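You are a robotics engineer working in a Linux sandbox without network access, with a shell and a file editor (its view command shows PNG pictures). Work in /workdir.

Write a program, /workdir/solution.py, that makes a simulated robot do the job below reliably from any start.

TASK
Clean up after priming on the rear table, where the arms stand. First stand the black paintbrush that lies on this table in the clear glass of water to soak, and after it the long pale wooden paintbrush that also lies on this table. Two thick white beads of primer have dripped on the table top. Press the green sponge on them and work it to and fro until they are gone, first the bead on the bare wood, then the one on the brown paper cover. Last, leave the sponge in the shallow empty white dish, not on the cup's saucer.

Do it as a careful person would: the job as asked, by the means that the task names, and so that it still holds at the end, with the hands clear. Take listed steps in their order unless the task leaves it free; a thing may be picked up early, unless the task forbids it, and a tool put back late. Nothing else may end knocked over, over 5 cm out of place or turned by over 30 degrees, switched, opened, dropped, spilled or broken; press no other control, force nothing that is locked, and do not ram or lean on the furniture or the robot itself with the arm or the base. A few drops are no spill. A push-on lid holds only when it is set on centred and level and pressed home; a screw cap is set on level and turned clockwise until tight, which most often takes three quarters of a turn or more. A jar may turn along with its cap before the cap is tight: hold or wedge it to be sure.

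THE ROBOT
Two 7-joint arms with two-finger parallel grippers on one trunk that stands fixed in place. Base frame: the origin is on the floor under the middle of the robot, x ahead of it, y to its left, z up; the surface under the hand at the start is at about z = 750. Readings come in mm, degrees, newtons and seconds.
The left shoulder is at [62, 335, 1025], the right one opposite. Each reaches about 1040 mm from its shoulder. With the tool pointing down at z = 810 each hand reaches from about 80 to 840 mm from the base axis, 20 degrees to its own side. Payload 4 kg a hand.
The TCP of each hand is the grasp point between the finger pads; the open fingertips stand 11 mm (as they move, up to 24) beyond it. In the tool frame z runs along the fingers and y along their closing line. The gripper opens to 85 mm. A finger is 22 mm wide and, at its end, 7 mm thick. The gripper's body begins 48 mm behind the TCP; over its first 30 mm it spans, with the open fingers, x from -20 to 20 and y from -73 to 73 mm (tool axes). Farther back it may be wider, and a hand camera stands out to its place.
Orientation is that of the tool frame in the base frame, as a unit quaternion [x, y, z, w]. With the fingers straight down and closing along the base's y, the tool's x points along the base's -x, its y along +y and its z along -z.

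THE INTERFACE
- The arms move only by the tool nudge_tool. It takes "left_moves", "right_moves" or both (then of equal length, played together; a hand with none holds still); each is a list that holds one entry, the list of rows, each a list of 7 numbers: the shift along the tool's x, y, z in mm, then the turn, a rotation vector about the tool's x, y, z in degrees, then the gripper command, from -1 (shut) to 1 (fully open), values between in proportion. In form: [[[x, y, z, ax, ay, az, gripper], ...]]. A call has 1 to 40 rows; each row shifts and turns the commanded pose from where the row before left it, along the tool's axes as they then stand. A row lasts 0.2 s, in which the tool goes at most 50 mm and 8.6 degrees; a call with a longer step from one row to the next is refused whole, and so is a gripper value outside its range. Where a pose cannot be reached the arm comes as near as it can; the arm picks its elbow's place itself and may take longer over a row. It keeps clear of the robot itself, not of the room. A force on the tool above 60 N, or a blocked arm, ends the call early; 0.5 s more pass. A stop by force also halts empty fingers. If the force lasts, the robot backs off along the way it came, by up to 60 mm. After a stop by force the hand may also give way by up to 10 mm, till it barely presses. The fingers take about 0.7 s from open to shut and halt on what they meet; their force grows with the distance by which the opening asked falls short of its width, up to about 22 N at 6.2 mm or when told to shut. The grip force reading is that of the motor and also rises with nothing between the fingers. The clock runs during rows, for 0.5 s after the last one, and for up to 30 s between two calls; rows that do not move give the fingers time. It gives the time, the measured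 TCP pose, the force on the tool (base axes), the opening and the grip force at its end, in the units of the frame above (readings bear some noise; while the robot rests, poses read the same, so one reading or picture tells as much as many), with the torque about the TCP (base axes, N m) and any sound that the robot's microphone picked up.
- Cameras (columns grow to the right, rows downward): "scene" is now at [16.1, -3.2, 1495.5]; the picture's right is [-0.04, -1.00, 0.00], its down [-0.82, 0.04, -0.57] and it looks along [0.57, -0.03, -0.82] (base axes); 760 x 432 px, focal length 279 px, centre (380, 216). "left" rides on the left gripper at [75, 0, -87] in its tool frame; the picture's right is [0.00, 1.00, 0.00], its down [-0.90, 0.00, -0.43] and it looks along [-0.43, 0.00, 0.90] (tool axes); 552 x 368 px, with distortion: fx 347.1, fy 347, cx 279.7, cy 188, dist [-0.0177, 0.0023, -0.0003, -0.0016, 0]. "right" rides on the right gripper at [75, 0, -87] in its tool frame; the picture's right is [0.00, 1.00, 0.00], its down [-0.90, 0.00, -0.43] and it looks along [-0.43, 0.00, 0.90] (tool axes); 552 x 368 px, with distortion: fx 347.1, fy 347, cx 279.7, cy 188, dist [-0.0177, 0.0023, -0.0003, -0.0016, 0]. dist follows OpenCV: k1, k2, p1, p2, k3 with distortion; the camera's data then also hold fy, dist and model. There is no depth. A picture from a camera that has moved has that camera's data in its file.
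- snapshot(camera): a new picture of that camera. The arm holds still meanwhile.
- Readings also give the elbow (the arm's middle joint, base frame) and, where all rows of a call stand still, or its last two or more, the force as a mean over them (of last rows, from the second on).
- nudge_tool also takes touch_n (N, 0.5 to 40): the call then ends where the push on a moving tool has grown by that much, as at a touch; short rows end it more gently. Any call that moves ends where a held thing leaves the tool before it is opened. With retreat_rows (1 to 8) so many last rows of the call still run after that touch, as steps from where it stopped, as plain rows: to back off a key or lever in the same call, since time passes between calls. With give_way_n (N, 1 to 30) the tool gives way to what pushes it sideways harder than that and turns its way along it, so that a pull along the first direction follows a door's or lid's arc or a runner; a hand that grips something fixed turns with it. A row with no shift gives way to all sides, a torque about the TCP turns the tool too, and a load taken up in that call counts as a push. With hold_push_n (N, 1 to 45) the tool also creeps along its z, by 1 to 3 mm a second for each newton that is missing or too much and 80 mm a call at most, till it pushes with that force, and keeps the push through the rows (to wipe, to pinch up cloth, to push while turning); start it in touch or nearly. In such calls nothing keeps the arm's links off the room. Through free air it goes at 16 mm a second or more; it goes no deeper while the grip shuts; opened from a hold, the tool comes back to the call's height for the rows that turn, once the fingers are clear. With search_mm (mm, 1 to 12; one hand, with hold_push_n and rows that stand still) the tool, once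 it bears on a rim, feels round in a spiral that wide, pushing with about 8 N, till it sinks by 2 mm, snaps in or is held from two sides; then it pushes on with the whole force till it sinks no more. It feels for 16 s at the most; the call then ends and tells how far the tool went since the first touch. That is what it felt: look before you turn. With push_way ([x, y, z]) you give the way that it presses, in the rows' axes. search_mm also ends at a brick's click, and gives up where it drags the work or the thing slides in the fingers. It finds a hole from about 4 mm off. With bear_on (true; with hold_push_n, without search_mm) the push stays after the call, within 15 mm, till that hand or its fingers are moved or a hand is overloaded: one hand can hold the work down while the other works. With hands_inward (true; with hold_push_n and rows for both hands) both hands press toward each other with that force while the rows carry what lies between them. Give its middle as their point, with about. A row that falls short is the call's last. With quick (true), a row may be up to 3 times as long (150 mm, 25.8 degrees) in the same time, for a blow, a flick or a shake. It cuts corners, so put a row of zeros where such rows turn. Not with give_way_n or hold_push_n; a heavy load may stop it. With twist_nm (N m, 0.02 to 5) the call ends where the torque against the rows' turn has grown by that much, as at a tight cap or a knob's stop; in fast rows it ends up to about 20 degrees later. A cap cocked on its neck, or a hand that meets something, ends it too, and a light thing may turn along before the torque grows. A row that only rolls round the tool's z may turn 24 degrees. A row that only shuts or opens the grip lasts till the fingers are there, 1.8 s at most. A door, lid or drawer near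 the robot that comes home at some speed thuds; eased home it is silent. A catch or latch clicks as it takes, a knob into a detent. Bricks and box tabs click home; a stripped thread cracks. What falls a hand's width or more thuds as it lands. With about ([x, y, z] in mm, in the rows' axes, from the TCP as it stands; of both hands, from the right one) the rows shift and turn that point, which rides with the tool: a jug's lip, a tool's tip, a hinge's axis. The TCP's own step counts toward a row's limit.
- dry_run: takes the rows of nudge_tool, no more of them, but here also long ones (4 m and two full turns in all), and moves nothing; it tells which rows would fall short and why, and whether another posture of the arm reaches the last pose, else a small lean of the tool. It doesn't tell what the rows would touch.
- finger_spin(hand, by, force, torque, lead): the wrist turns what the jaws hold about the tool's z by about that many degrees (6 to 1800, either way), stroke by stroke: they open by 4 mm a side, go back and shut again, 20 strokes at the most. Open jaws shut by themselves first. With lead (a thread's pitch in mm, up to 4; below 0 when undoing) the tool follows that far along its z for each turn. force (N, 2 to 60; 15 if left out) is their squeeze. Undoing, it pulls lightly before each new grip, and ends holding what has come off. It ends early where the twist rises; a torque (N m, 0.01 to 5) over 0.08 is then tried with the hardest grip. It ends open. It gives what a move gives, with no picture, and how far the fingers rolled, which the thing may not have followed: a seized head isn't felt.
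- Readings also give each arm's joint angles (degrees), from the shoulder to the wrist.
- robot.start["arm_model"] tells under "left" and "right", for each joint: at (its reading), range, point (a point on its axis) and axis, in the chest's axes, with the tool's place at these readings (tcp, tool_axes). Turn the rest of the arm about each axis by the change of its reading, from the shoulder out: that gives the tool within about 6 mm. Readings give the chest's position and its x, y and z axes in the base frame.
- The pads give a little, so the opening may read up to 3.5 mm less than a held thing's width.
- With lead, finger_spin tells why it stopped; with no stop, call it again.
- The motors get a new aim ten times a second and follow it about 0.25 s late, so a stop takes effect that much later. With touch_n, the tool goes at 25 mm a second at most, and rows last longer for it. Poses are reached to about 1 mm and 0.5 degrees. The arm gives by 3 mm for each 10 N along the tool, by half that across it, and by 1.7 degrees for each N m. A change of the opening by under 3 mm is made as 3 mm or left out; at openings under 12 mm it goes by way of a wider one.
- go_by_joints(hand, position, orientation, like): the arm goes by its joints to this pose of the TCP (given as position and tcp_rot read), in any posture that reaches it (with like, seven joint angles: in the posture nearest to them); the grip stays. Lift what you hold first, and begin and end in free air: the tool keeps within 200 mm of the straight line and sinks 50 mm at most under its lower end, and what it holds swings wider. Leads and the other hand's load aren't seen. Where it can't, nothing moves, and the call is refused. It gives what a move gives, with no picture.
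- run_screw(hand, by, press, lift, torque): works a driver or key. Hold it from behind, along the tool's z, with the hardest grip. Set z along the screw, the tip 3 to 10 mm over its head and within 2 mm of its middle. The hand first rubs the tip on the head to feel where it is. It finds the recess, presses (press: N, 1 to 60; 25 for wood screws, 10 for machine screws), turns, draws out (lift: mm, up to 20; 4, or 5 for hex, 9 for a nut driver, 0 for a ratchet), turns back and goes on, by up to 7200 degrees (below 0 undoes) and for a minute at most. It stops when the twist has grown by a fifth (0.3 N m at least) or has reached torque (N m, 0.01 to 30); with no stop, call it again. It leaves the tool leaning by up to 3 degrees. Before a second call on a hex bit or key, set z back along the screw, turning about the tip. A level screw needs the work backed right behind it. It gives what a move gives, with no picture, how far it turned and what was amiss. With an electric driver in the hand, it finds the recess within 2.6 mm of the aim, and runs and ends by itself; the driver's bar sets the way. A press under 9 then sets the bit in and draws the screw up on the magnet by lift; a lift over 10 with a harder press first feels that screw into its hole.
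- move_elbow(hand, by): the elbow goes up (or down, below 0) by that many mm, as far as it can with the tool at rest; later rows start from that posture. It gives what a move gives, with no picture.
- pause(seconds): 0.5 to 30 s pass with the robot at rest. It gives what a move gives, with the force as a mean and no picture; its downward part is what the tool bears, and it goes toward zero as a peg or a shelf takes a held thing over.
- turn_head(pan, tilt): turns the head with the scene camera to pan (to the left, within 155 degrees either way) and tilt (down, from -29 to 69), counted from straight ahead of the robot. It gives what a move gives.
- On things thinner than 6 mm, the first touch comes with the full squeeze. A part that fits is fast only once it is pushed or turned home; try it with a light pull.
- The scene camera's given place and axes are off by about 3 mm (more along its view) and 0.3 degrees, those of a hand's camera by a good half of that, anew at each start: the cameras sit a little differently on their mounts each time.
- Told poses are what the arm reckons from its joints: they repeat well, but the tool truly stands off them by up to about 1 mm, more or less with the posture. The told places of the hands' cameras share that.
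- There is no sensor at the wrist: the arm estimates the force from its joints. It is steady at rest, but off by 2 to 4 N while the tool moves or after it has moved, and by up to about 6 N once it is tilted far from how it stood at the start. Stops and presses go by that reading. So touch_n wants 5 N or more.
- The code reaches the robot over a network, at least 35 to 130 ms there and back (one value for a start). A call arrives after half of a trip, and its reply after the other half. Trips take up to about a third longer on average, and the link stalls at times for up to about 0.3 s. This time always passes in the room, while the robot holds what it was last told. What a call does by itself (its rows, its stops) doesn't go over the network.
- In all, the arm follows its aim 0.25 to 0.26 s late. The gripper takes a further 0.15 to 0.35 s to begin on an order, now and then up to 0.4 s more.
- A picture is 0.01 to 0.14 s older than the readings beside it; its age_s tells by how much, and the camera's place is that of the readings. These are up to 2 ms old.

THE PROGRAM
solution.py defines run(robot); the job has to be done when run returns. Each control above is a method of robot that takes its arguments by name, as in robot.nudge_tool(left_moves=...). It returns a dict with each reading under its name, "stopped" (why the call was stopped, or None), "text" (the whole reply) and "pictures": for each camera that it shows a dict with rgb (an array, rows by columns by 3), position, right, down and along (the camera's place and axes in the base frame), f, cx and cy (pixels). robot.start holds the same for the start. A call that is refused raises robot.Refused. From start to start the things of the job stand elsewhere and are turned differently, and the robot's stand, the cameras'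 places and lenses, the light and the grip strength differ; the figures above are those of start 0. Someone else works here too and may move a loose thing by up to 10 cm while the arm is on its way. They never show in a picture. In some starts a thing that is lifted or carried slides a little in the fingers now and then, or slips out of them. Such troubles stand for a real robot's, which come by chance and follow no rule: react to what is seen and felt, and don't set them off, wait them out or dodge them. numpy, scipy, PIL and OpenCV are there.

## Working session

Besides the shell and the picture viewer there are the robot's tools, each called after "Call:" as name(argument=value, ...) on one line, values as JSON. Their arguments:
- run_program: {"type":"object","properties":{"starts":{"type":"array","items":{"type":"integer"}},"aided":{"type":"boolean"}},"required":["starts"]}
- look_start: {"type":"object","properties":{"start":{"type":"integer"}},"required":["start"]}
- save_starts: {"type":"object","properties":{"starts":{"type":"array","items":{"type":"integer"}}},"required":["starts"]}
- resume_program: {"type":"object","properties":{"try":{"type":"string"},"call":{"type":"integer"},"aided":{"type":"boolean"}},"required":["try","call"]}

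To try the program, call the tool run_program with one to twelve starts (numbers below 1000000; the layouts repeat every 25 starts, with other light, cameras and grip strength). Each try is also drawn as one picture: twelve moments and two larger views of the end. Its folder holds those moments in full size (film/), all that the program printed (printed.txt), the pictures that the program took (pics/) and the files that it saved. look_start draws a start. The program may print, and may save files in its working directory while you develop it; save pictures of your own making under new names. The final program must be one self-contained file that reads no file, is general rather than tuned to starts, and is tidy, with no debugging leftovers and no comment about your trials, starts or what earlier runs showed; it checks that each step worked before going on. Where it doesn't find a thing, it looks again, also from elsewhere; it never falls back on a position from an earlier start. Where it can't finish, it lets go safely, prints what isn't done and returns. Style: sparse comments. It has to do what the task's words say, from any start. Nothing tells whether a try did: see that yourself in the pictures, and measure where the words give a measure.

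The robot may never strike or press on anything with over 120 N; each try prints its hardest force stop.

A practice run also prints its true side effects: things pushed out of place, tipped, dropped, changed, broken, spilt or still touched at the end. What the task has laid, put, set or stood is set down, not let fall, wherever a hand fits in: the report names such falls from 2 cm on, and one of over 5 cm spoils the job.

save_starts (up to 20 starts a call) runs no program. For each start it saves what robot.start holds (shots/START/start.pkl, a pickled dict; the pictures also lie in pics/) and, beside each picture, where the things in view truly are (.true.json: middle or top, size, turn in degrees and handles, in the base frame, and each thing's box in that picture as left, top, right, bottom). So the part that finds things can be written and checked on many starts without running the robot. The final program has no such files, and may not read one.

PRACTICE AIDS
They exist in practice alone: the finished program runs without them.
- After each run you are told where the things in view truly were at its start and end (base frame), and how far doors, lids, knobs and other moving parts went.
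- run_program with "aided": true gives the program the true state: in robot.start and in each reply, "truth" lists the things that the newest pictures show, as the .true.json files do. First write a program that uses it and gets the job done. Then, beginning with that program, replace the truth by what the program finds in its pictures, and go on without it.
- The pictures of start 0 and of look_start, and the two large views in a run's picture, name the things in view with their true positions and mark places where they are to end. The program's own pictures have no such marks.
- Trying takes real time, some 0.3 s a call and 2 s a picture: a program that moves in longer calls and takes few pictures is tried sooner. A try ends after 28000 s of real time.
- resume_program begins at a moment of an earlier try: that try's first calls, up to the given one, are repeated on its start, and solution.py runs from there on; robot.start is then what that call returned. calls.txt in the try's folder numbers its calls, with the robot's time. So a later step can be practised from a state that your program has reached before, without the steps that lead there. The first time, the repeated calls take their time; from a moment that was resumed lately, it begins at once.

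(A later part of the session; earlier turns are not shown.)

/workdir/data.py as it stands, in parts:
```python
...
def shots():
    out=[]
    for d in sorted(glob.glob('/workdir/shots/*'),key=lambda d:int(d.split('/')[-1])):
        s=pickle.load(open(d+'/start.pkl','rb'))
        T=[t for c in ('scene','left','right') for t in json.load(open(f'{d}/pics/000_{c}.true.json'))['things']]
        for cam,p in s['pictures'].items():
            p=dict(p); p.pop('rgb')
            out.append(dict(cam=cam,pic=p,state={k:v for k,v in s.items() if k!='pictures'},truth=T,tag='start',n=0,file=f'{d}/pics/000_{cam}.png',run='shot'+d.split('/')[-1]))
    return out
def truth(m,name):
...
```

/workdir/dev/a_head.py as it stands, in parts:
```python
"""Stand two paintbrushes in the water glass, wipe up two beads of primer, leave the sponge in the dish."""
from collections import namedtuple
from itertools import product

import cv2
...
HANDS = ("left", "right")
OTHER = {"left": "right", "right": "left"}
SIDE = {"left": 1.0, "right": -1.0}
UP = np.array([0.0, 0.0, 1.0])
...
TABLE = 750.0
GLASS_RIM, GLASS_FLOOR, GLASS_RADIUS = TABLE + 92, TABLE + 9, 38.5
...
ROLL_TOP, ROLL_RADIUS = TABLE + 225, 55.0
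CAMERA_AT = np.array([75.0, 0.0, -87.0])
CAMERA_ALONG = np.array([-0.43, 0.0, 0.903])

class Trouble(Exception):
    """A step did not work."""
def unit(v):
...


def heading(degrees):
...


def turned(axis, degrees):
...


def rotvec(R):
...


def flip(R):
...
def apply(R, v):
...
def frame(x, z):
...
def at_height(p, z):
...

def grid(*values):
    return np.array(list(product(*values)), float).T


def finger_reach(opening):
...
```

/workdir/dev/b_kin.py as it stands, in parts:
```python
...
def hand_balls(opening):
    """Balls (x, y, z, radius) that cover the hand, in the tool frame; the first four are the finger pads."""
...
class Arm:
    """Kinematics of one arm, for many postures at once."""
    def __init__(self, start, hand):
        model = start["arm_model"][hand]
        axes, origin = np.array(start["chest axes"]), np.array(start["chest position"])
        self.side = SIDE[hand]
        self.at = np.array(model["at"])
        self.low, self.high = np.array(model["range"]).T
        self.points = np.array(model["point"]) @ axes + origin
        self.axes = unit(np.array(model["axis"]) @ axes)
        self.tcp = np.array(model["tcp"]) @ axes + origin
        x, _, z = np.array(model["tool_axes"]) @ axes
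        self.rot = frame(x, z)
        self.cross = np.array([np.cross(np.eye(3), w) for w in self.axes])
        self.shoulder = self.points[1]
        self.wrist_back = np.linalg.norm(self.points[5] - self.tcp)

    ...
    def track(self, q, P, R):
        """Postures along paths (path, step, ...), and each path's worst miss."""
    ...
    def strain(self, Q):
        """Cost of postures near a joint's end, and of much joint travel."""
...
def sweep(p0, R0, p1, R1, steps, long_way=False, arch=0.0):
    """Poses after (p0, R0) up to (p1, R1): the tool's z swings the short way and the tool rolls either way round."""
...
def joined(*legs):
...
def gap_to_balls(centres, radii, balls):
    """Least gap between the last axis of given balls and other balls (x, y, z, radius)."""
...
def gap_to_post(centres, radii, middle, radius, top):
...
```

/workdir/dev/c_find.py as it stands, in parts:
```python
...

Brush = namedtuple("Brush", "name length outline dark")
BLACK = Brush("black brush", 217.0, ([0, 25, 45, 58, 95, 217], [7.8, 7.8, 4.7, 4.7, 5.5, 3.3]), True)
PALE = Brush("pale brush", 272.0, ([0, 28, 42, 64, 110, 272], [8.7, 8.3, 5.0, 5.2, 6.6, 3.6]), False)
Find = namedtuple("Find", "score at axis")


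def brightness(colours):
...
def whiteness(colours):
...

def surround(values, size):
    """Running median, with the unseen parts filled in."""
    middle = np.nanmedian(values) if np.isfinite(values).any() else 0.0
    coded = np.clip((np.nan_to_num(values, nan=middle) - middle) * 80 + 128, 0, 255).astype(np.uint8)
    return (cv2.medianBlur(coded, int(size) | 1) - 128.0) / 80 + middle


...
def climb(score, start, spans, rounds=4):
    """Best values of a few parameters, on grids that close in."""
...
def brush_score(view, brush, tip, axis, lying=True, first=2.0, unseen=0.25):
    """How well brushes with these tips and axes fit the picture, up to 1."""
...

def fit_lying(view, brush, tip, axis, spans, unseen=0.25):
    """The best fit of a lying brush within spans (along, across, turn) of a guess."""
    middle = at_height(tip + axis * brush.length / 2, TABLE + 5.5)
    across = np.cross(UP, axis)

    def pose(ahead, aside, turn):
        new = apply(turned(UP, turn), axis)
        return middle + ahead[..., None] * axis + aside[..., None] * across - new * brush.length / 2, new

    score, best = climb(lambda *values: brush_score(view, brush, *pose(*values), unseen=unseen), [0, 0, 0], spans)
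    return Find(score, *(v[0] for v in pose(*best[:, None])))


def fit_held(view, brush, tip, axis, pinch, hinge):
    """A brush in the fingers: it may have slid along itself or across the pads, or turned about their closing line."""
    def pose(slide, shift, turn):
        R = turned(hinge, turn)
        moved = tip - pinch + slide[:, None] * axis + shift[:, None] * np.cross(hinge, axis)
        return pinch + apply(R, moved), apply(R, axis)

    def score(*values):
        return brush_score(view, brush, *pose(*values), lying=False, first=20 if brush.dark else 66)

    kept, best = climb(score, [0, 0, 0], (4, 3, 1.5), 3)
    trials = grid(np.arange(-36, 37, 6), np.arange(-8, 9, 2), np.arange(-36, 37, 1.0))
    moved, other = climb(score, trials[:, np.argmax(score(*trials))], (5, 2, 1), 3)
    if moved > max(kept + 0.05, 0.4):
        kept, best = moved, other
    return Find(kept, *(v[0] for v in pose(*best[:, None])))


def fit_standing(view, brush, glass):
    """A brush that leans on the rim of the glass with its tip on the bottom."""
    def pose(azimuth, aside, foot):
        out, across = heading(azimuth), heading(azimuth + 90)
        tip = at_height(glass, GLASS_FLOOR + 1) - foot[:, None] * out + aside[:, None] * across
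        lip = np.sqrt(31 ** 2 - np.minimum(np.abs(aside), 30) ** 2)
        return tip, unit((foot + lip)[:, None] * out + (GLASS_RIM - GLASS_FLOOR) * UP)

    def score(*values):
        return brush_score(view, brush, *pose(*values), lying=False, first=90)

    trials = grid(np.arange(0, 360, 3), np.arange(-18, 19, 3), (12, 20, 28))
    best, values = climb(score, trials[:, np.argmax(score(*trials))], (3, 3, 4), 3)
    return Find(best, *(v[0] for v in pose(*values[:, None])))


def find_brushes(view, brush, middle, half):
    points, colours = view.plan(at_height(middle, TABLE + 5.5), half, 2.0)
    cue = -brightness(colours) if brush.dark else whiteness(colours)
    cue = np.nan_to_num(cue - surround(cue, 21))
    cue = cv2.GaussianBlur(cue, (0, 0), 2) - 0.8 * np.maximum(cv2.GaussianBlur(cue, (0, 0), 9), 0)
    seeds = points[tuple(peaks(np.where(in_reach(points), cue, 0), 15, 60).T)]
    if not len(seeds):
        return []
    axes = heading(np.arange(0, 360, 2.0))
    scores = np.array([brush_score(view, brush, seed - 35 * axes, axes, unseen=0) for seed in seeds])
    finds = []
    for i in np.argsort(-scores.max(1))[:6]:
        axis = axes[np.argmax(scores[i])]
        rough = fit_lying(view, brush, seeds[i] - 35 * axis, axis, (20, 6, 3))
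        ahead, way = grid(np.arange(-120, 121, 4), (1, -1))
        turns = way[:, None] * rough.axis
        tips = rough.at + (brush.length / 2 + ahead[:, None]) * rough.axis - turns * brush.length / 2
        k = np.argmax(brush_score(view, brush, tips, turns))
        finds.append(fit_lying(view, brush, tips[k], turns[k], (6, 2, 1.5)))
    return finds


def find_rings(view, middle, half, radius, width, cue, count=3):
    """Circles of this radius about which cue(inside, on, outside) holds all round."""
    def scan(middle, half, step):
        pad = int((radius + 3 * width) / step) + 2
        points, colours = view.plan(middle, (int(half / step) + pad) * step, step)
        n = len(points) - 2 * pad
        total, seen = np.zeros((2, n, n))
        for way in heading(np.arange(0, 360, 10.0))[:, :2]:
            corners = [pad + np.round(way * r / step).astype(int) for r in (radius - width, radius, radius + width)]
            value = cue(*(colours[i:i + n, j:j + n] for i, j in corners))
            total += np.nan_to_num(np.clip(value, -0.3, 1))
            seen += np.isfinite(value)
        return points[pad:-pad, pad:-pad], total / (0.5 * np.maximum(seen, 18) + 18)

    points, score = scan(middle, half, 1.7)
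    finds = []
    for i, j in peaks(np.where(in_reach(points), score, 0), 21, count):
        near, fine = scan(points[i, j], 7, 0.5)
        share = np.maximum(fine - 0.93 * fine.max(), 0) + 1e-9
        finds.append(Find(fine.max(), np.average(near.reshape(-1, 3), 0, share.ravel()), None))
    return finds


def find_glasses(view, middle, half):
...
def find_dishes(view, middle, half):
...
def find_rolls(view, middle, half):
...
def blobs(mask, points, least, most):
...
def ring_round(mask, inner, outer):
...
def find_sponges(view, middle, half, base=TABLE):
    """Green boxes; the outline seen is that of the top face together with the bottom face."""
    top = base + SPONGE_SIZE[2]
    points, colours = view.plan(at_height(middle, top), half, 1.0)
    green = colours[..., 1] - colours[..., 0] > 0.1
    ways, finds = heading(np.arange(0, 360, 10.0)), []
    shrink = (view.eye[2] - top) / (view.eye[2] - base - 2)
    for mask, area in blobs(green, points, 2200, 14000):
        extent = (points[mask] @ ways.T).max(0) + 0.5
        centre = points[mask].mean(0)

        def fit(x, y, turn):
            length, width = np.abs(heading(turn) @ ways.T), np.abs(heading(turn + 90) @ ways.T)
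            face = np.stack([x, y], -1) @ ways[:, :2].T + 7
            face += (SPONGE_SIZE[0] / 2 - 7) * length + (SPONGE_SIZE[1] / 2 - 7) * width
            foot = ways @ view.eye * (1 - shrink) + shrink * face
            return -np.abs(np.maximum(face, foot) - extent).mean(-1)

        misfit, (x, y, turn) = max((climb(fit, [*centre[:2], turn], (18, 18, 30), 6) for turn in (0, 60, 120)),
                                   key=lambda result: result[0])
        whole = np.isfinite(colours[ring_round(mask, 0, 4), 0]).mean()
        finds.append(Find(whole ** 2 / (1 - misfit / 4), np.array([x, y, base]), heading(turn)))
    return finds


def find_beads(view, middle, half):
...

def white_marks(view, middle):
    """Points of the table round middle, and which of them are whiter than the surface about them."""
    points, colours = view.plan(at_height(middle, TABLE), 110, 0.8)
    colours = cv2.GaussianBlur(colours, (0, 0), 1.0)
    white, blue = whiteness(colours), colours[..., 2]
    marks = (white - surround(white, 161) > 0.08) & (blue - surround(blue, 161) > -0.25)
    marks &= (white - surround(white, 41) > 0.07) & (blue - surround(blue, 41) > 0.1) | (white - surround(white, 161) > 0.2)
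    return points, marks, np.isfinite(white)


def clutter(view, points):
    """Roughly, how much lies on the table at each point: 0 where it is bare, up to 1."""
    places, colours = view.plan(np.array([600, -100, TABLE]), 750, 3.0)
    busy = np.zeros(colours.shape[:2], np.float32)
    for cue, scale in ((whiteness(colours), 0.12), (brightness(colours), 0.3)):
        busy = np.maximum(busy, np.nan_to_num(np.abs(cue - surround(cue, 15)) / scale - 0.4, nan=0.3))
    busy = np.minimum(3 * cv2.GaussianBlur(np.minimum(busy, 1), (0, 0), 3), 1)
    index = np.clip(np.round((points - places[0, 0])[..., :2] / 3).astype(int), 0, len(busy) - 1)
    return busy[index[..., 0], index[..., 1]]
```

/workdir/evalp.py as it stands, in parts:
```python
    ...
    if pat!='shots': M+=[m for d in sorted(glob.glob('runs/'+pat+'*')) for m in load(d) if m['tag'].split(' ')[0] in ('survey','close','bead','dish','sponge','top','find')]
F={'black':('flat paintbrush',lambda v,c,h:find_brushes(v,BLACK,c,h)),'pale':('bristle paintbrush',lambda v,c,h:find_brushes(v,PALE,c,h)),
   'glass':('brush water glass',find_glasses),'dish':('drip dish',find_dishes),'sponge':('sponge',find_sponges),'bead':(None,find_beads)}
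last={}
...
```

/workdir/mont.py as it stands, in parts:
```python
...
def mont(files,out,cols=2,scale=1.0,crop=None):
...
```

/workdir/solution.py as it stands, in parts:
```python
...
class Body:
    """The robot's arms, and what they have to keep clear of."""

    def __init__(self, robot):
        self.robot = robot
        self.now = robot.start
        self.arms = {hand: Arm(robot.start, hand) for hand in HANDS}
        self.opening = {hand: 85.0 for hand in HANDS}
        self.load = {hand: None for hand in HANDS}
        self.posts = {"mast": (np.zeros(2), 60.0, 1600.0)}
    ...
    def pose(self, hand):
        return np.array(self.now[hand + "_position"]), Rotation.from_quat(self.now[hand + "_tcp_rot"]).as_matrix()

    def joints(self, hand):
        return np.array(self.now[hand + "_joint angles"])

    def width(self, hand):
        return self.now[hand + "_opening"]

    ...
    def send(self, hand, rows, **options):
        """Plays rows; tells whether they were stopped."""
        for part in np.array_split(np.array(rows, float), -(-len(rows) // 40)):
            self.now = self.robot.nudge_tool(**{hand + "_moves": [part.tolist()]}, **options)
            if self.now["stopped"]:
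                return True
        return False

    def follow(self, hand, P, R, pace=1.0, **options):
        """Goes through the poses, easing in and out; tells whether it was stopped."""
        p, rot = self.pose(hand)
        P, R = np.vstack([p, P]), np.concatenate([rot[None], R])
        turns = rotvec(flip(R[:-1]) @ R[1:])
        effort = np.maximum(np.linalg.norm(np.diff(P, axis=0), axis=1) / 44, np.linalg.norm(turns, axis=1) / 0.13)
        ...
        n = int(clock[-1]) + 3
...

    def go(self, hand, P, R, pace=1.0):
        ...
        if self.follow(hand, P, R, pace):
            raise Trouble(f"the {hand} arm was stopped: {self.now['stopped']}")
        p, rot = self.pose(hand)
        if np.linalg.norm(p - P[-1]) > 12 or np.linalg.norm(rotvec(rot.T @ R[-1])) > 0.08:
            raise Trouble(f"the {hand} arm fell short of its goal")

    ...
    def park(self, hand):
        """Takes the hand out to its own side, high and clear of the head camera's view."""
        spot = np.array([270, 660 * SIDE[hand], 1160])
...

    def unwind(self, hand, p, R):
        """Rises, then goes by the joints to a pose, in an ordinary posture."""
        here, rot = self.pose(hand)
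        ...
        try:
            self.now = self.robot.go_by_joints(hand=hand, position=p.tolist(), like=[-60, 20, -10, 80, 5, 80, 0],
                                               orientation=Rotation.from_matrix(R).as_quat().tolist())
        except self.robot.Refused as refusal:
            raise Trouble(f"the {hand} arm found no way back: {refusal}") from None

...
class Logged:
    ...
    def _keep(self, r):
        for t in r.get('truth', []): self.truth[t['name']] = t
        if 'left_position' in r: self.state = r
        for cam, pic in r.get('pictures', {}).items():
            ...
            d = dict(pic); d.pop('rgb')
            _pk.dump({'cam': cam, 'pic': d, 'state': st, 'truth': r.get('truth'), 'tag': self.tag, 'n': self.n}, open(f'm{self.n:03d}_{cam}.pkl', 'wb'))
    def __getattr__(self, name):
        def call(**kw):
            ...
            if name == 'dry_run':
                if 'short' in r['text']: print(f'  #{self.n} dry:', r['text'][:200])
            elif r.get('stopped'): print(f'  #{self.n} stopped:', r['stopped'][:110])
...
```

```bash
cd /workdir/dev; mkdir -p ../old; cp *.py ../old/; python - <<'E'
import re
def sub(f,a,b,n=1):
    s=open(f).read(); assert a in s,(f,a); open(f,'w').write(s.replace(a,b) if n==0 else s.replace(a,b,n))
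# head
sub('a_head.py','from collections import namedtuple\n','from collections import namedtuple\nfrom functools import partial\n')
sub('a_head.py','CAMERA_ALONG = np.array([-0.43, 0.0, 0.903])','CAMERA_AXES = np.array([[0.0, 1.0, 0.0], [-0.903, 0.0, -0.43], [-0.43, 0.0, 0.903]])\nNO_BALLS = np.zeros((0, 4))')
sub('a_head.py','''def grid(*values):''','''def level(v):
    return v * [1, 1, 0]


def apart(p, q):
    return np.linalg.norm(level(p - q), axis=-1)


def cheapest(cost, count):
    return np.argsort(cost)[:min(count, np.isfinite(cost).sum())]


def grid(*values):''')
# kin
s=open('b_kin.py').read()
s=re.sub(r'def rod\(a, b.*?\n\n\n','',s,flags=re.S,count=1)
s+='''

def gap_to_lines(a, b, balls):
    way, offset = (b - a)[..., None, :], balls[:, :3] - a[..., None, :]
    share = np.clip((offset * way).sum(-1) / (way * way).sum(-1), 0.1, 1)
    return (np.linalg.norm(offset - share[..., None] * way, axis=-1) - balls[:, 3]).min(-1)
'''
open('b_kin.py','w').write(s)
E
cat > c_view.py <<'E'


# ---------------------------------------------------------------- pictures

class View:
    """One picture in log colours; what is hidden reads as nan."""

    def __init__(self, picture):
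        self.eye = np.array(picture["position"], float)
        self.axes = np.array([picture["right"], picture["down"], picture["along"]], float)
        self.f = np.array([picture["f"], picture.get("fy", picture["f"])])
        self.centre = np.array([picture["cx"], picture["cy"]]) - 0.5
        self.dist = picture.get("dist", np.zeros(5))
        self.image = np.log(picture["rgb"].astype(np.float32) + 8)

    def hide(self, shapes):
        mask = np.zeros(self.image.shape[:2], np.uint8)
        for corners in shapes:
            cv2.fillConvexPoly(mask, cv2.convexHull(self.project(corners).astype(np.int32)), 1)
        self.image[mask > 0] = np.nan

    def hide_balls(self, balls, margin=0.0):
        balls = balls[(balls[:, :3] - self.eye) @ self.axes[2] > balls[:, 3] + 10]
        facing = frame(self.axes[0] + 0.1 * self.axes[1], balls[:, :3] - self.eye)
        rings = heading(np.arange(0, 360, 30)) @ flip(facing)
        self.hide(balls[:, None, :3] + (balls[:, None, 3:] + margin) * rings)

    def hide_fingers(self, opening):
        w, tip = opening / 2 - 2, finger_reach(opening) + 3
        parts = [((w, w + 11), (tip, tip - 42)), ((w, w + 20), (tip - 22, tip - 48)),
                 ((w, w + 42), (tip - 44, -50)), ((0, 75), (-46, -60))]
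        boxes = [grid((-14, 14), side * np.array(y), z).T for y, z in parts for side in (1, -1)]
        self.hide(self.eye + (np.array(boxes) - CAMERA_AT) @ CAMERA_AXES.T @ self.axes)

    def hide_sponge(self):
        """Hides what is green, and tells its share of the picture."""
        green = is_green(cv2.blur(self.image, (3, 3))).astype(np.uint8)
        green = cv2.morphologyEx(green, cv2.MORPH_OPEN, np.ones((7, 7)))
        self.image[cv2.dilate(green, np.ones((9, 9))) > 0] = np.nan
        return green.mean()

    def project(self, points):
        local = (points - self.eye) @ self.axes.T
        x, y = np.moveaxis(np.clip(local[..., :2] / np.maximum(local[..., 2:], 1), -3, 3), -1, 0)
        k1, k2, p1, p2, _ = self.dist
        r2 = x * x + y * y
        gain = 1 + k1 * r2 + k2 * r2 * r2
        bent = [x * gain + 2 * p1 * x * y + p2 * (r2 + 2 * x * x), y * gain + 2 * p2 * x * y + p1 * (r2 + 2 * y * y)]
        return np.stack(bent, -1) * self.f + self.centre

    def grain(self, point):
        """Size of a pixel at that point."""
        return (point - self.eye) @ self.axes[2] / self.f[0]

    def sample(self, points):
        pixels = self.project(points).astype(np.float32).reshape(-1, points.shape[-2], 2)
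        colours = cv2.remap(self.image, pixels, None, cv2.INTER_LINEAR, borderValue=(np.nan,) * 3)
        return colours.reshape(points.shape)

    def plan(self, middle, half, step):
        """Points of a level square around middle, and their colours."""
        ticks = np.arange(-half, half + step / 2, step)
        points = middle + np.stack(np.meshgrid(ticks, ticks, [0], indexing="ij"), -1)[:, :, 0]
        return points, self.sample(points)
E
python - <<'E'
def sub(f,a,b):
    s=open(f).read(); assert a in s,(f,a); open(f,'w').write(s.replace(a,b,1))
f='c_find.py'
sub(f,'''Brush = namedtuple("Brush", "name length outline dark")
BLACK = Brush("black brush", 217.0, ([0, 25, 45, 58, 95, 217], [7.8, 7.8, 4.7, 4.7, 5.5, 3.3]), True)
PALE = Brush("pale brush", 272.0, ([0, 28, 42, 64, 110, 272], [8.7, 8.3, 5.0, 5.2, 6.6, 3.6]), False)
Find = namedtuple("Find", "score at axis")
''','''# A brush's axis runs from its bristles to its handle; its outline is the half width along that axis.
Brush = namedtuple("Brush", "name length outline dark")
BLACK = Brush("black brush", 217.0, ([0, 25, 45, 58, 95, 217], [7.8, 7.8, 4.7, 4.7, 5.5, 3.3]), True)
PALE = Brush("pale brush", 272.0, ([0, 28, 42, 64, 110, 272], [8.7, 8.3, 5.0, 5.2, 6.6, 3.6]), False)
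Find = namedtuple("Find", "score at axis")
Fit = namedtuple("Fit", "score tip axis")
''')
sub(f,'''def surround(''','''def is_green(colours):
    return colours[..., 1] - colours[..., 0] > 0.1


def surround(''')
sub(f,'''def fit_lying(view, brush, tip, axis, spans, unseen=0.25):
    """The best fit of a lying brush within spans (along, across, turn) of a guess."""
    middle = at_height(tip + axis * brush.length / 2, TABLE + 5.5)
    across = np.cross(UP, axis)

    def pose(ahead, aside, turn):
        new = apply(turned(UP, turn), axis)
        return middle + ahead[..., None] * axis + aside[..., None] * across - new * brush.length / 2, new

    score, best = climb(lambda *values: brush_score(view, brush, *pose(*values), unseen=unseen), [0, 0, 0], spans)
    return Find(score, *(v[0] for v in pose(*best[:, None])))
''','''def fit_lying(view, brush, middle, axis, spans, unseen=0.25):
    """The best fit of a lying brush within spans (along, across, turn) of a guess."""
    def pose(ahead, aside, turn):
        return middle + ahead[:, None] * axis + aside[:, None] * np.cross(UP, axis), apply(turned(UP, turn), axis)

    def score(*values):
        at, way = pose(*values)
        return brush_score(view, brush, at - way * brush.length / 2, way, unseen=unseen)

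    best, values = climb(score, [0, 0, 0], spans)
    return Find(best, *(v[0] for v in pose(*values[:, None])))
''')
sub(f,"    return Find(kept, *(v[0]","    return Fit(kept, *(v[0]")
sub(f,'''(3, 3, 4), 3)
    return Find(best''','''(3, 3, 4), 3)
    return Fit(best''')
sub(f,"def find_brushes(view, brush, middle, half):","def find_brushes(brush, view, middle, half):")
sub(f,'''        rough = fit_lying(view, brush, seeds[i] - 35 * axis, axis, (20, 6, 3))
        ahead, way = grid(np.arange(-120, 121, 4), (1, -1))
        turns = way[:, None] * rough.axis
        tips = rough.at + (brush.length / 2 + ahead[:, None]) * rough.axis - turns * brush.length / 2
        k = np.argmax(brush_score(view, brush, tips, turns))
        finds.append(fit_lying(view, brush, tips[k], turns[k], (6, 2, 1.5)))
''','''        rough = fit_lying(view, brush, seeds[i] + (brush.length / 2 - 35) * axis, axis, (20, 6, 3))
        ahead, way = grid(np.arange(-120, 121, 4), (1, -1))
        middles, ways = rough.at + ahead[:, None] * rough.axis, way[:, None] * rough.axis
        k = np.argmax(brush_score(view, brush, middles - ways * brush.length / 2, ways))
        finds.append(fit_lying(view, brush, middles[k], ways[k], (6, 2, 1.5)))
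''')
sub(f,"np.average(near.reshape(-1, 3), 0, share.ravel()), None))","np.average(near.reshape(-1, 3), 0, share.ravel()), heading(0.0)))")
sub(f,"    green = colours[..., 1] - colours[..., 0] > 0.1\n    ways","    ways")
sub(f,"blobs(green, points, 2200","blobs(is_green(colours), points, 2200")
s=open(f).read()
i=s.index('def white_marks')
s=s[:i]+'''def white_marks(view, middle):
    """Points of the table round middle, which of them are whiter than the surface about them, and which are seen."""
    points, colours = view.plan(at_height(middle, TABLE), 110, 0.8)
    colours = cv2.GaussianBlur(colours, (0, 0), 1.0)
    white, blue = whiteness(colours), colours[..., 2]
    thick = (white - surround(white, 161) > 0.2) & (blue - surround(blue, 161) > -0.25)
    faint = (white - surround(white, 41) > 0.07) & (blue - surround(blue, 41) > 0.1)
    return points, thick | faint, np.isfinite(white)


def yellowness(view, middle):
    """Of the table round a point; bare wood has more of it than brown paper."""
    ring = view.sample(middle + np.array([38, 46, 54])[:, None, None] * heading(np.arange(0, 360, 10)))
    yellow = (ring[..., 1] - ring[..., 2])[np.isfinite(ring[..., 0])]
    return np.median(yellow) if len(yellow) else np.nan


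def clutter(view, points):
    """Roughly, how much lies on the table at each point: 0 where it is bare, up to 1, as beyond its edges."""
    places, colours = view.plan(np.array([600, -100, TABLE]), 750, 3.0)
    light = brightness(colours)
    busy = np.nan_to_num((np.nanmedian(light[150:300, 170:380]) - light) / 0.25 - 1.4, nan=0.3)
    for cue, scale in ((whiteness(colours), 0.12), (light, 0.3)):
        busy = np.maximum(busy, np.nan_to_num(np.abs(cue - surround(cue, 15)) / scale - 0.4))
    busy = np.minimum(3 * cv2.GaussianBlur(np.clip(busy, 0, 1), (0, 0), 3), 1)
    index = np.clip(np.round((points - places[0, 0])[..., :2] / 3).astype(int), 0, len(busy) - 1)
    return busy[index[..., 0], index[..., 1]]


# How each thing is found, the score that makes it sure, its half length and width, and the distance to look from.
Thing = namedtuple("Thing", "name find sure half distance")
GLASS = Thing("glass", find_glasses, 0.45, (45, 45), 380)
DISH = Thing("dish", find_dishes, 0.5, (58, 58), 360)
SPONGE = Thing("sponge", find_sponges, 0.35, (55, 42), 300)
BEAD = Thing("bead of primer", find_beads, 0.7, (45, 45), 290)
LYING = {brush.name: Thing(brush.name, partial(find_brushes, brush), 0.62, (brush.length / 2 + 12, 20), 320)
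         for brush in (BLACK, PALE)}


def strongest(finds):
    return max(finds, key=lambda find: find.score, default=Find(0.0, np.zeros(3), heading(0.0)))


def extremes(thing, find):
    ahead, aside = thing.half[0] * find.axis, thing.half[1] * np.cross(UP, find.axis)
    return find.at + np.array([0 * ahead, ahead, -ahead, aside, -aside])
'''
open(f,'w').write(s)
E
cat > d_body.py <<'E'


# ---------------------------------------------------------------- moving

Routes = namedtuple("Routes", "cost P R Q goal")
WAY_STEPS = 16


class Body:
    """The robot's arms, and what they have to keep clear of."""

    def __init__(self, robot):
        self.robot = robot
        self.now = robot.start
        self.arms = {hand: Arm(robot.start, hand) for hand in HANDS}
        self.opening = {hand: 85.0 for hand in HANDS}
        self.load = {hand: NO_BALLS for hand in HANDS}
        self.claimed = {hand: NO_BALLS for hand in HANDS}
        self.posts = {"mast": (np.zeros(3), 60.0, 1600.0)}
        self.rods = {}

    def pose(self, hand):
        return np.array(self.now[hand + "_position"]), Rotation.from_quat(self.now[hand + "_tcp_rot"]).as_matrix()

    def joints(self, hand):
        return np.array(self.now[hand + "_joint angles"])

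    def width(self, hand):
        return self.now[hand + "_opening"]

    def balls(self, hand, q=None):
        centres, radii = self.arms[hand].balls(self.joints(hand) if q is None else q, self.width(hand))
        return np.vstack([np.column_stack([centres, radii]), [*(self.arms[hand].shoulder - 90 * UP), 60]])

    def room_of(self, hand):
        """Balls of an arm, of what it holds and of the room that it is about to need."""
        p, R = self.pose(hand)
        load = self.load[hand][::2]
        return np.vstack([self.balls(hand), np.column_stack([p + load[:, :3] @ R.T, load[:, 3]]), self.claimed[hand]])

    def gap(self, centres, radii):
        gaps = [gap_to_post(centres, radii, *post) for post in self.posts.values()]
        return np.min(gaps + [gap_to_balls(centres, radii, balls) for balls in self.rods.values()], 0)

    def rate(self, hand, P, R, q=None, opening=None, load=None, close=None):
        """Cost of each path, and its postures. From the step close on, fingers and load may come up to the work."""
        arm = self.arms[hand]
        Q, miss = arm.track(self.joints(hand) if q is None else q, P, R)
        cost = np.where(miss < 1.5, arm.strain(Q), np.inf)
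        live = np.flatnonzero(miss < 1.5)
        if not len(live):
            return cost, Q
        steps = np.arange(P.shape[1])
        excused = 1e3 * (steps >= (close or len(steps)))
        centres, radii = arm.balls(Q[live], opening or max(self.width(hand), self.opening[hand]))
        height = centres[..., 2] - radii - TABLE
        other = self.room_of(OTHER[hand])
        checks = [(self.gap(centres, radii), 4, 45),
                  (gap_to_balls(centres, radii, other), 35, 90),
                  (height[..., 6:].min(-1), 32, 66),
                  (height.min(-1) + excused, 64, 85)]
        load = self.load[hand] if load is None else load
        if len(load):
            centres, radii = P[live, :, None] + load[:, :3] @ flip(R[live]), load[:, 3]
            checks += [(self.gap(centres, radii) + excused, 8, 25),
                       (gap_to_balls(centres, radii, other), 35, 70),
                       ((centres[..., 2] - radii).min(-1) - TABLE + excused, 64, 85)]
        for gap, least, ample in checks:
            # A path may begin closer than is allowed, if it gets no worse.
            least = np.where(steps < WAY_STEPS // 4, np.minimum(least, gap[:, :1] - 2), least)
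            cost[live] += np.where((gap < least).any(1), np.inf, 3 * np.clip(1 - gap.min(1) / ample, 0, 1) ** 2)
        return cost, Q

    def rows(self, hand, P, R):
        p, rot = self.pose(hand)
        P, R = np.vstack([p, P]), np.concatenate([rot[None], R])
        shifts = apply(flip(R[:-1]), np.diff(P, axis=0))
        turns = np.degrees(rotvec(flip(R[:-1]) @ R[1:]))
        return np.column_stack([shifts, turns, np.full(len(shifts), self.opening[hand] / 42.5 - 1)])

    def best(self, hand, routes):
        """Index of the cheapest route that the robot agrees it can follow, or None."""
        for i in cheapest(routes.cost, 12):
            try:
                reply = self.robot.dry_run(**{hand + "_moves": [self.rows(hand, routes.P[i], routes.R[i]).tolist()]})
            except self.robot.Refused:
                continue
            if "short" not in reply["text"]:
                return i
        return None

    def send(self, hand, rows, **options):
        """Plays rows; tells whether they were stopped."""
        for part in np.array_split(rows, -(-len(rows) // 40)):
            try:
                self.now = self.robot.nudge_tool(**{hand + "_moves": [part.tolist()]}, **options)
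            except self.robot.Refused as refusal:
                raise Trouble(f"a move was refused: {refusal}") from None
            if self.now["stopped"]:
                if "left the tool" in self.now["stopped"]:
                    raise Trouble("it slipped out of the fingers")
                return True
        return False

    def follow(self, hand, P, R, pace=1.0):
        """Goes through the poses, easing in and out; tells whether it was stopped."""
        p, rot = self.pose(hand)
        P, R = np.vstack([p, P]), np.concatenate([rot[None], R])
        turns = rotvec(flip(R[:-1]) @ R[1:])
        effort = np.maximum(np.linalg.norm(np.diff(P, axis=0), axis=1) / 44, np.linalg.norm(turns, axis=1) / 0.13)
        clock = np.concatenate([[0], np.cumsum(effort / pace + 1e-6)])
        n = int(clock[-1]) + 3
        speed = np.minimum(np.minimum(np.arange(1, n + 1), np.arange(n, 0, -1)), 2)
        t = np.cumsum(speed) / speed.sum() * clock[-1]
        k = np.clip(np.searchsorted(clock, t) - 1, 0, len(effort) - 1)
        share = ((t - clock[k]) / np.diff(clock)[k])[:, None]
        P, R = P[k] + share * (P[k + 1] - P[k]), R[k] @ Rotation.from_rotvec(share * turns[k]).as_matrix()
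        return self.send(hand, self.rows(hand, P, R))

    def go(self, hand, P, R, pace=1.0):
        """Follows a path to its end."""
        if self.follow(hand, P, R, pace):
            raise Trouble(f"the {hand} arm was stopped: {self.now['stopped']}")
        p, rot = self.pose(hand)
        if np.linalg.norm(p - P[-1]) > 12 or np.linalg.norm(rotvec(rot.T @ R[-1])) > 0.08:
            raise Trouble(f"the {hand} arm fell short of its goal")

    def move(self, hand, points, R=None, pace=1.0):
        P = np.atleast_2d(points)
        self.go(hand, P, np.tile(self.pose(hand)[1] if R is None else R, (len(P), 1, 1)), pace)

    def feel(self, hand, goal, force=5.0, step=1.0):
        """Creeps toward goal until a touch; gives the distance that is left."""
        p, R = self.pose(hand)
        n = max(1, round(np.linalg.norm(goal - p) / step))
        self.send(hand, self.rows(hand, np.linspace(p, goal, n + 1)[1:], np.tile(R, (n, 1, 1))), touch_n=force)
        return np.linalg.norm(goal - self.pose(hand)[0])

    def fingers(self, hand, opening):
        self.opening[hand] = opening
        self.send(hand, np.tile([0, 0, 0, 0, 0, 0, opening / 42.5 - 1], (3, 1)))

    def routes(self, hand, stops, R, price, few, opening=None, arches=(0, 90)):
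        """Ways to the first stop of a few goals, and on through their other stops, which are close to the work."""
        goal, long_way, arch = grid(few, (0, 1), arches)
        goal, stops = goal.astype(int), stops.reshape(len(R), -1, 3)
        onward = stops[goal, 1:], np.repeat(R[goal, None], stops.shape[1] - 1, 1)
        P, RR = joined(sweep(*self.pose(hand), stops[goal, 0], R[goal], WAY_STEPS, long_way > 0, arch), onward)
        cost, Q = self.rate(hand, P, RR, opening=opening, close=WAY_STEPS)
        return Routes(cost + arch / 300 + price[goal], P, RR, Q, goal)

    def travel(self, hand, stops, R, price, opening=None):
        """Goes to the first stop of the best goal and gives its index, or None if none can be reached."""
        order = cheapest(price, 160)
        for few, arches in ((order[:30], (0, 90)), (order[30:], (0, 90)), (order[:30], (170, 250))):
            if len(few):
                routes = self.routes(hand, stops, R, price, few, opening, arches)
                i = self.best(hand, routes)
                if i is not None:
                    self.opening[hand] = opening or self.opening[hand]
                    self.go(hand, routes.P[i, :WAY_STEPS], routes.R[i, :WAY_STEPS], 0.8 if len(self.load[hand]) else 1)
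                    return routes.goal[i]
        return None

    def back_off(self, hand, distance):
        p, R = self.pose(hand)
        self.follow(hand, (p - distance * R[:, 2])[None], R[None], 0.4)

    def park(self, hand):
        """Takes the hand out to its own side, high and clear of the head camera's view."""
        spot = np.array([270, 660 * SIDE[hand], 1160])
        if np.linalg.norm(self.pose(hand)[0] - spot) < 10:
            return
        R = frame(heading(SIDE[hand] * np.arange(-30, 151, 30)), -UP)
        if self.travel(hand, np.tile(spot, (len(R), 1)), R, np.abs(np.arange(-90, 91, 30)) / 90, 85) is None:
            self.unwind(hand, spot, R[3])

    def unwind(self, hand, p, R):
        """Rises, then goes by the joints to a pose, in an ordinary posture."""
        here, rot = self.pose(hand)
        if here[2] < 1100:
            way = UP + 0.3 * unit(level(self.arms[hand].shoulder - here))
            self.follow(hand, (here + (1100 - here[2]) * way)[None], rot[None])
        try:
            self.now = self.robot.go_by_joints(hand=hand, position=p.tolist(), like=[-60, 20, -10, 80, 5, 80, 0],
                                               orientation=Rotation.from_matrix(R).as_quat().tolist())
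        except self.robot.Refused as refusal:
            raise Trouble(f"the {hand} arm found no way back: {refusal}") from None

    def aim(self, hand, points, distance, slants, avoid=(), facing=None):
        """Brings the hand's camera to see the points, past its load, from elsewhere than the eyes to avoid and if
        it can from along facing; tells whether it got there."""
        target, loaded = (points.min(0) + points.max(0)) / 2, len(self.load[hand]) > 0
        trials = grid(slants, range(0, 360, 30), range(0, 360, 30), (1, 1.25), (-0.55, 0.55) if loaded else (0,))
        slant, azimuth, roll, far, aside = trials[:, (trials[0] > 0) | (trials[1] == 0)]
        back = apply(turned(heading(azimuth), slant), UP)
        sight = np.column_stack([aside, np.full(len(aside), -0.13), np.ones(len(aside))]) @ CAMERA_AXES
        R = frame(heading(roll), -back) @ flip(frame([1, 0, 0], sight))
        eye = target + back * distance * far[:, None]
        p = eye - apply(R, CAMERA_AT)
        x, y, z = np.moveaxis((points - eye[:, None]) @ R @ CAMERA_AXES.T, -1, 0)
        u, v = np.abs(x / z), y / z
        free = (u > 0.35) & (v < 0.2) if loaded else (v < 0.14) | (u < 0.3) & (v < 0.45)
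        cost = (slant / 35) ** 2 + 2 * (far - 1) + 8 * (1 - (free & (u < 0.76) & (v > -0.49)).mean(1))
        cost += 0.4 * np.linalg.norm(rotvec(self.pose(hand)[1].T @ R), axis=1) + 2 * (1 + R[:, 2, 2])
        for balls, weight in [(self.room_of(OTHER[hand]), 10)] + [(balls, 4) for balls in self.rods.values()]:
            cost += weight * np.clip(1 - gap_to_lines(points, eye[:, None], balls) / 15, 0, 1).mean(1)
        for earlier in avoid:
            cost += 6 * np.clip(1 - np.linalg.norm(eye - earlier, axis=1) / (0.5 * distance), 0, 1)
        if facing is not None:
            cost += 5 * (1 - np.abs(back @ facing))
        cost[self.arms[hand].stretch(p, R) > 715] = np.inf
        return self.travel(hand, p, R, cost, None if loaded else 85) is not None
E
cat > e_plan.py <<'E'


# ---------------------------------------------------------------- grasps and places

LIFT = 95.0
FIRM_ROLL = 10
SPONGE_GRIP = 38.0
GRIP_HEIGHT, WIPE_HEIGHT = 11.0, 5.0
OVER, INSIDE = 17, 20
STROKES = np.array([(1, 0), (-1, 0), (1, 0), (-1, 0), (-1, 1), (1, 1), (-1, 1), (1, 1), (1, -1), (-1, -1), (1, -1),
                    (-1, -1), (-0.7, 1), (0, -1), (0.7, 1), (0.7, -1), (0, 0)]) * [24.0, 17.0]


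def brush_balls(brush, tip, axis):
    along = np.linspace(7, brush.length - 4, 30)
    centres = tip[..., None, :] + along[:, None] * axis[..., None, :]
    radii = np.interp(along, *brush.outline) + 0.5
    return np.concatenate([centres, np.broadcast_to(radii[:, None], centres.shape[:-1] + (1,))], -1)


def sponge_balls(found):
    ahead, aside = grid((-28, 0, 28), (-14, 14))
    centres = found.at + ahead[:, None] * found.axis + aside[:, None] * np.cross(UP, found.axis) + 13 * UP
    return np.column_stack([centres, np.full(len(centres), 20.0)])


def down_to(p, hover):
    """Stops from p + hover down to p."""
    return p[:, None] + np.linspace(1, 0, 4)[:, None] * np.reshape(hover, (-1, 1, 3))


def brush_grasps(brush, found, most_roll):
    """Tool poses that pinch a lying brush with the fingertips at the table, and a price for each."""
    share, pitch, roll, way = grid((0.58, 0.66, 0.74), range(-24, 25, 12), range(-most_roll, most_roll + 1, 5), (1, -1))
    R = turned(found.axis, roll) @ turned(np.cross(UP, found.axis), pitch) @ frame(way[:, None] * found.axis, -UP)
    half = np.interp(share * brush.length, *brush.outline)
    spot = at_height(found.at, TABLE) + (share[:, None] - 0.5) * brush.length * found.axis + half[:, None] * UP
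    corner = 11 * np.abs(R[:, 2, 0]) + (half + 7) * np.abs(R[:, 2, 1])
    back = finger_reach(0) + (half - corner) / R[:, 2, 2]
    price = (pitch / 14) ** 2 + (roll / 6) ** 2 + np.abs(roll) / 10 + (share - 0.58) * 5
    return spot - back[:, None] * R[..., 2], R, price


def sponge_grasps(found):
    """Tool poses that take the sponge across its width, leaning so that the hand reaches far, and their prices."""
    pitch, way = grid((-15, -25, -5, 10), (1, -1))
    R = frame(way[:, None] * found.axis, -UP)
    R = turned(R[..., 1], pitch) @ R
    tips = found.at + (GRIP_HEIGHT + 11 * np.abs(R[:, 2, :1])) * UP
    return tips - finger_reach(SPONGE_GRIP) * R[..., 2], R, ((pitch + 15) / 8) ** 2


def brush_stands(body, brush, glass):
    """Ways to lean a brush in the glass: where its tip starts and ends, its axis, and a price for each."""
    azimuth, aside = grid(range(0, 360, 15), (0, -10, 10, -16, 16) if body.rods else (0,))
    out, across = heading(azimuth), heading(azimuth + 90)
    foot, lip = np.sqrt(21 ** 2 - aside ** 2), np.sqrt(28 ** 2 - aside ** 2)
    end = at_height(glass, GLASS_FLOOR + 4) - foot[:, None] * out + aside[:, None] * across
    depth = GLASS_RIM - end[0, 2]
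    axis = unit((foot + lip)[:, None] * out + depth * UP)
    begin = end + (foot[:, None] * out + depth * UP) * (depth + 32) / depth
    price = np.abs(aside) / 16
    for balls in body.rods.values():
        own = brush_balls(brush, np.linspace(begin, end, 9, axis=1), axis[:, None])
        price += np.clip(1 - gap_to_balls(own[..., :3], own[..., 3], balls).min(1) / 5, 0, None) * 1.5
    return begin, end, axis, price


def stand_routes(body, hand, brush, glass, shun, q, p, R, held, count):
    """Routes from the pose (p, R) for a brush that is held so in the tool frame, leaning away from the spots to
    shun. At step OVER it is over the glass and at INSIDE in it; then the hand draws back."""
    begin, end, lean, price = brush_stands(body, brush, glass)
    for spot in shun:
        price = price + 4 * np.clip(1 - apart(end + 200 * lean, spot) / 230, 0, 1)
    stand, spin = grid(range(len(end)), range(-105, 106, 15))
    stand = stand.astype(int)
    goal = turned(lean[stand], spin) @ frame(-UP, lean[stand]) @ frame(UP, held.axis).T
    over, down = begin[stand] - apply(goal, held.tip), end[stand] - apply(goal, held.tip)
    palm = hand_balls(45)
    room = body.gap(down[:, None] + palm[:, :3] @ flip(goal), palm[:, 3])
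    price = price[stand] + 1.2 * (spin / 90) ** 2
    rough = price + 3 * np.clip(1 - room / 45, 0, 1) ** 2 + 0.4 * np.linalg.norm(rotvec(R.T @ goal), axis=1)
    stretch = np.array([body.arms[hand].stretch(over, goal), body.arms[hand].stretch(down, goal)])
    rough += np.clip(stretch.max(0) - 690, 0, None) / 30 + np.clip(380 - stretch.min(0), 0, None) / 60
    rough[(stretch.max(0) > 731) | (room < 5) | (goal[:, 2, 2] > 0.1)] = np.inf
    if not np.isfinite(rough).any():
        return Routes(np.array([np.inf]), None, None, None, None)
    i, long_way, arch = grid(cheapest(rough, count), (0, 1), (15, 110))
    i = i.astype(int)
    P, RR = joined(sweep(p, R, over[i], goal[i], OVER + 1, long_way > 0, arch),
                   sweep(over[i], goal[i], down[i], goal[i], INSIDE - OVER),
                   sweep(down[i], goal[i], down[i] - 65 * goal[i, :, 2], goal[i], 2))
    cost, Q = body.rate(hand, P, RR, q, 35, brush_balls(brush, held.tip, held.axis), close=OVER + 1)
    return Routes(cost + price[i] + arch / 300, P, RR, Q, i)
E
cat > f_job.py <<'E'


# ---------------------------------------------------------------- the job

# What a hand holds, and the tool's pose as it took it, from the spot of the table under the thing's middle.
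Hold = namedtuple("Hold", "name offset R spot")
STEEP, SLANTED = (0, 12, 25, 38), (25, 38, 50, 62)
WORKSPACE = np.array([600.0, -100.0, TABLE]), 680
BETWEEN_ARMS = np.array([520.0, -60.0, TABLE])


def hands_for(point):
    return HANDS if point[1] > -60 else HANDS[::-1]


def in_tool(brush, found, p, R):
    return Fit(found.score, R.T @ (found.at - found.axis * brush.length / 2 - p), R.T @ found.axis)


class Job:
    def __init__(self, robot):
        self.robot, self.body = robot, Body(robot)
        self.views, self.known, self.holds = [], {}, {}
        self.shun, self.handled, self.beads = [], [], []

    # ---- looking

    def look(self, camera):
        view = View(self.robot.snapshot(camera=camera)["pictures"][camera])
        if camera in self.holds and self.holds[camera].name == SPONGE.name and view.hide_sponge() < 0.06:
            self.drop_hold(camera)
            raise Trouble("the sponge is not in the fingers")
        for hand in HANDS:
            if hand == camera:
                view.hide_fingers(self.body.width(hand))
            else:
                view.hide_balls(self.body.balls(hand))
        return view

    def survey(self, thorough=False):
        """Looks over the table with the head; thoroughly, also with the hands."""
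        body = self.body
        free = [hand for hand in HANDS if hand not in self.holds]
        for hand in free:
            body.park(hand)
        body.now = self.robot.turn_head(pan=-8, tilt=56)
        self.views = [self.look("scene")]
        roll = strongest(find_rolls(self.views[0], *WORKSPACE))
        if roll.score > 0.8:
            body.posts["roll"] = (roll.at, ROLL_RADIUS + 3, ROLL_TOP + 3)
        if not self.shun:
            self.shun = [bead.at for bead in self.guesses(BEAD)[:2]]
        for hand in free if thorough else ():
            for x, y in ((380, 60), (380, 400), (700, 380), (700, 60)):
                if body.aim(hand, np.array([[x, y * SIDE[hand], TABLE]]), 480, STEEP):
                    self.views.append(self.look(hand))
            body.park(hand)

    def guesses(self, thing):
        finds = [find for view in self.views for find in thing.find(view, *WORKSPACE)]
        kept = []
        for find in sorted(finds, key=lambda find: -find.score):
            if find.score > 0.4 * thing.sure and all(apart(find.at, other.at) > 40 for other in kept):
                kept.append(find)
        return kept

    def view_of(self, points, distance, avoid=()):
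        """A picture of the points from a hand: from the one with the sponge if there is one."""
        for hand in sorted(hands_for(points[0]), key=lambda hand: hand not in self.holds):
            if OTHER[hand] not in self.holds:
                self.body.park(OTHER[hand])
            if self.body.aim(hand, points, distance, STEEP, avoid):
                return self.look(hand)
        raise Trouble("no hand can get a look at it")

    def confirm(self, thing, guess, eyes, other):
        """Looks at a guessed place from near by; gives the find and its picture, or None."""
        for _ in range(3):
            points = extremes(thing, guess)
            if thing is GLASS:
                points = np.vstack([points] + [rod[-1, :3] for rod in self.body.rods.values()])
            view = self.view_of(points, thing.distance, eyes)
            found = strongest(find for find in thing.find(view, guess.at, 200) if other(find))
            if found.score < 0.6 * thing.sure:
                eyes.append(view.eye)
                return None
            if np.isfinite(view.sample(extremes(thing, found))).all() and apart(found.at, guess.at) < 50:
                if found.score >= thing.sure:
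                    return found, view
            if apart(found.at, guess.at) < 15:
                eyes.append(view.eye)
            guess = found
        return (found, view) if found.score >= thing.sure else None

    def locate(self, thing, besides=()):
        """Finds a thing, looking again and from elsewhere where it has to; gives the find and its picture."""
        def other(find):
            return all(apart(find.at, spot) > 90 for spot in besides)

        eyes = []
        for effort in range(0 if thing.name in self.known and not besides else 1, 5):
            if effort > 1 or not self.views:
                self.survey(thorough=effort > 2)
            guesses = self.guesses(thing) if effort else [self.known[thing.name]]
            for guess in list(filter(other, guesses))[:min(effort, 3) or 1]:
                result = self.confirm(thing, guess, eyes, other)
                if result:
                    self.note(thing, result[0])
                    return result
        raise Trouble(f"the {thing.name} was not found")

    def note(self, thing, found):
        if thing is GLASS:
            for rod in self.body.rods.values():
                rod[:, :3] += level(found.at - self.known[GLASS.name].at)
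            self.body.posts[GLASS.name] = (found.at, GLASS_RADIUS + 2, GLASS_RIM)
        self.known[thing.name] = found

    # ---- taking and setting down

    def take_hold(self, hand, name, found, balls):
        p, R = self.body.pose(hand)
        spot = at_height(found.at, TABLE)
        self.holds[hand] = Hold(name, p - spot, R, spot)
        self.body.load[hand] = np.column_stack([(balls[:, :3] - p) @ R, balls[:, 3]])
        self.known.pop(name, None)

    def drop_hold(self, hand):
        self.holds.pop(hand, None)
        self.body.load[hand] = self.body.claimed[hand] = NO_BALLS

    def let_go(self, hand, distance):
        sponge = hand in self.holds and self.holds[hand].name == SPONGE.name
        self.drop_hold(hand)
        self.body.fingers(hand, 76 if sponge else max(45, self.body.width(hand)))
        self.body.back_off(hand, distance)

    def poses_at(self, hand, spots, turns):
        """Tool poses that hold the load over spots of the table as it lay, turned about the vertical."""
        return spots + apply(turned(UP, turns), self.holds[hand].offset), turned(UP, turns) @ self.holds[hand].R

    def price_of(self, hand, P, R):
        """For the load's sweep over the table through the points P (goal, point, 3), and for the arm's reach."""
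        load = self.body.load[hand]
        centres = P[:, :, None] + (load[:, :3] @ flip(R))[:, None]
        rims = centres[..., None, :] + load[:, 3, None, None] * heading(np.arange(0, 360, 90))
        stretch = self.body.arms[hand].stretch(P, R[:, None]).max(1)
        price = 8 * clutter(self.views[0], rims).mean((1, 2, 3)) + np.clip(stretch - 660, 0, None) / 25
        return np.where((self.body.gap(centres, load[:, 3]).min(1) < 3) | (stretch > 731), np.inf, price)

    def lay_down(self, hand, goal):
        """Sets the load on bare table near goal, or if there is no way there, straight down."""
        x, y, turns = grid(range(-160, 161, 40), range(-160, 161, 40), range(0, 360, 30))
        p, R = self.poses_at(hand, goal + np.column_stack([x, y, 0 * x]), turns)
        price = 2 * self.price_of(hand, p[:, None], R) + np.hypot(x, y) / 120
        self.body.travel(hand, down_to(p, LIFT * UP), R, price)
        self.body.feel(hand, at_height(self.body.pose(hand)[0], p[0, 2] + 1), 6, 3)
        self.let_go(hand, LIFT)

    def recover(self):
        """Gets both hands empty and out of the way."""
        body = self.body
        body.now = self.robot.pause(seconds=1)
        for hand in sorted(HANDS, key=lambda hand: (hand in self.holds, -body.pose(hand)[0][2])):
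            if hand in self.holds and self.still_holds(hand):
                p = body.pose(hand)[0]
                if p[2] < TABLE + 60:
                    self.let_go(hand, LIFT)
                else:
                    self.lay_down(hand, self.holds[hand].spot)
            elif body.pose(hand)[0][2] < 1000 or hand in self.holds:
                self.let_go(hand, 80)
            body.park(hand)
        self.views = []

    def still_holds(self, hand):
        if self.holds[hand].name != SPONGE.name:
            return 5 < self.body.width(hand) < 20
        return View(self.robot.snapshot(camera=hand)["pictures"][hand]).hide_sponge() >= 0.06

    # ---- the brushes

    def soak(self, brush):
        if brush in self.handled and self.stands(brush):
            return
        if GLASS.name not in self.known:
            self.locate(GLASS)
        for _ in range(4):
            found = self.locate(LYING[brush.name])[0]
            self.body.rods.pop(brush.name, None)
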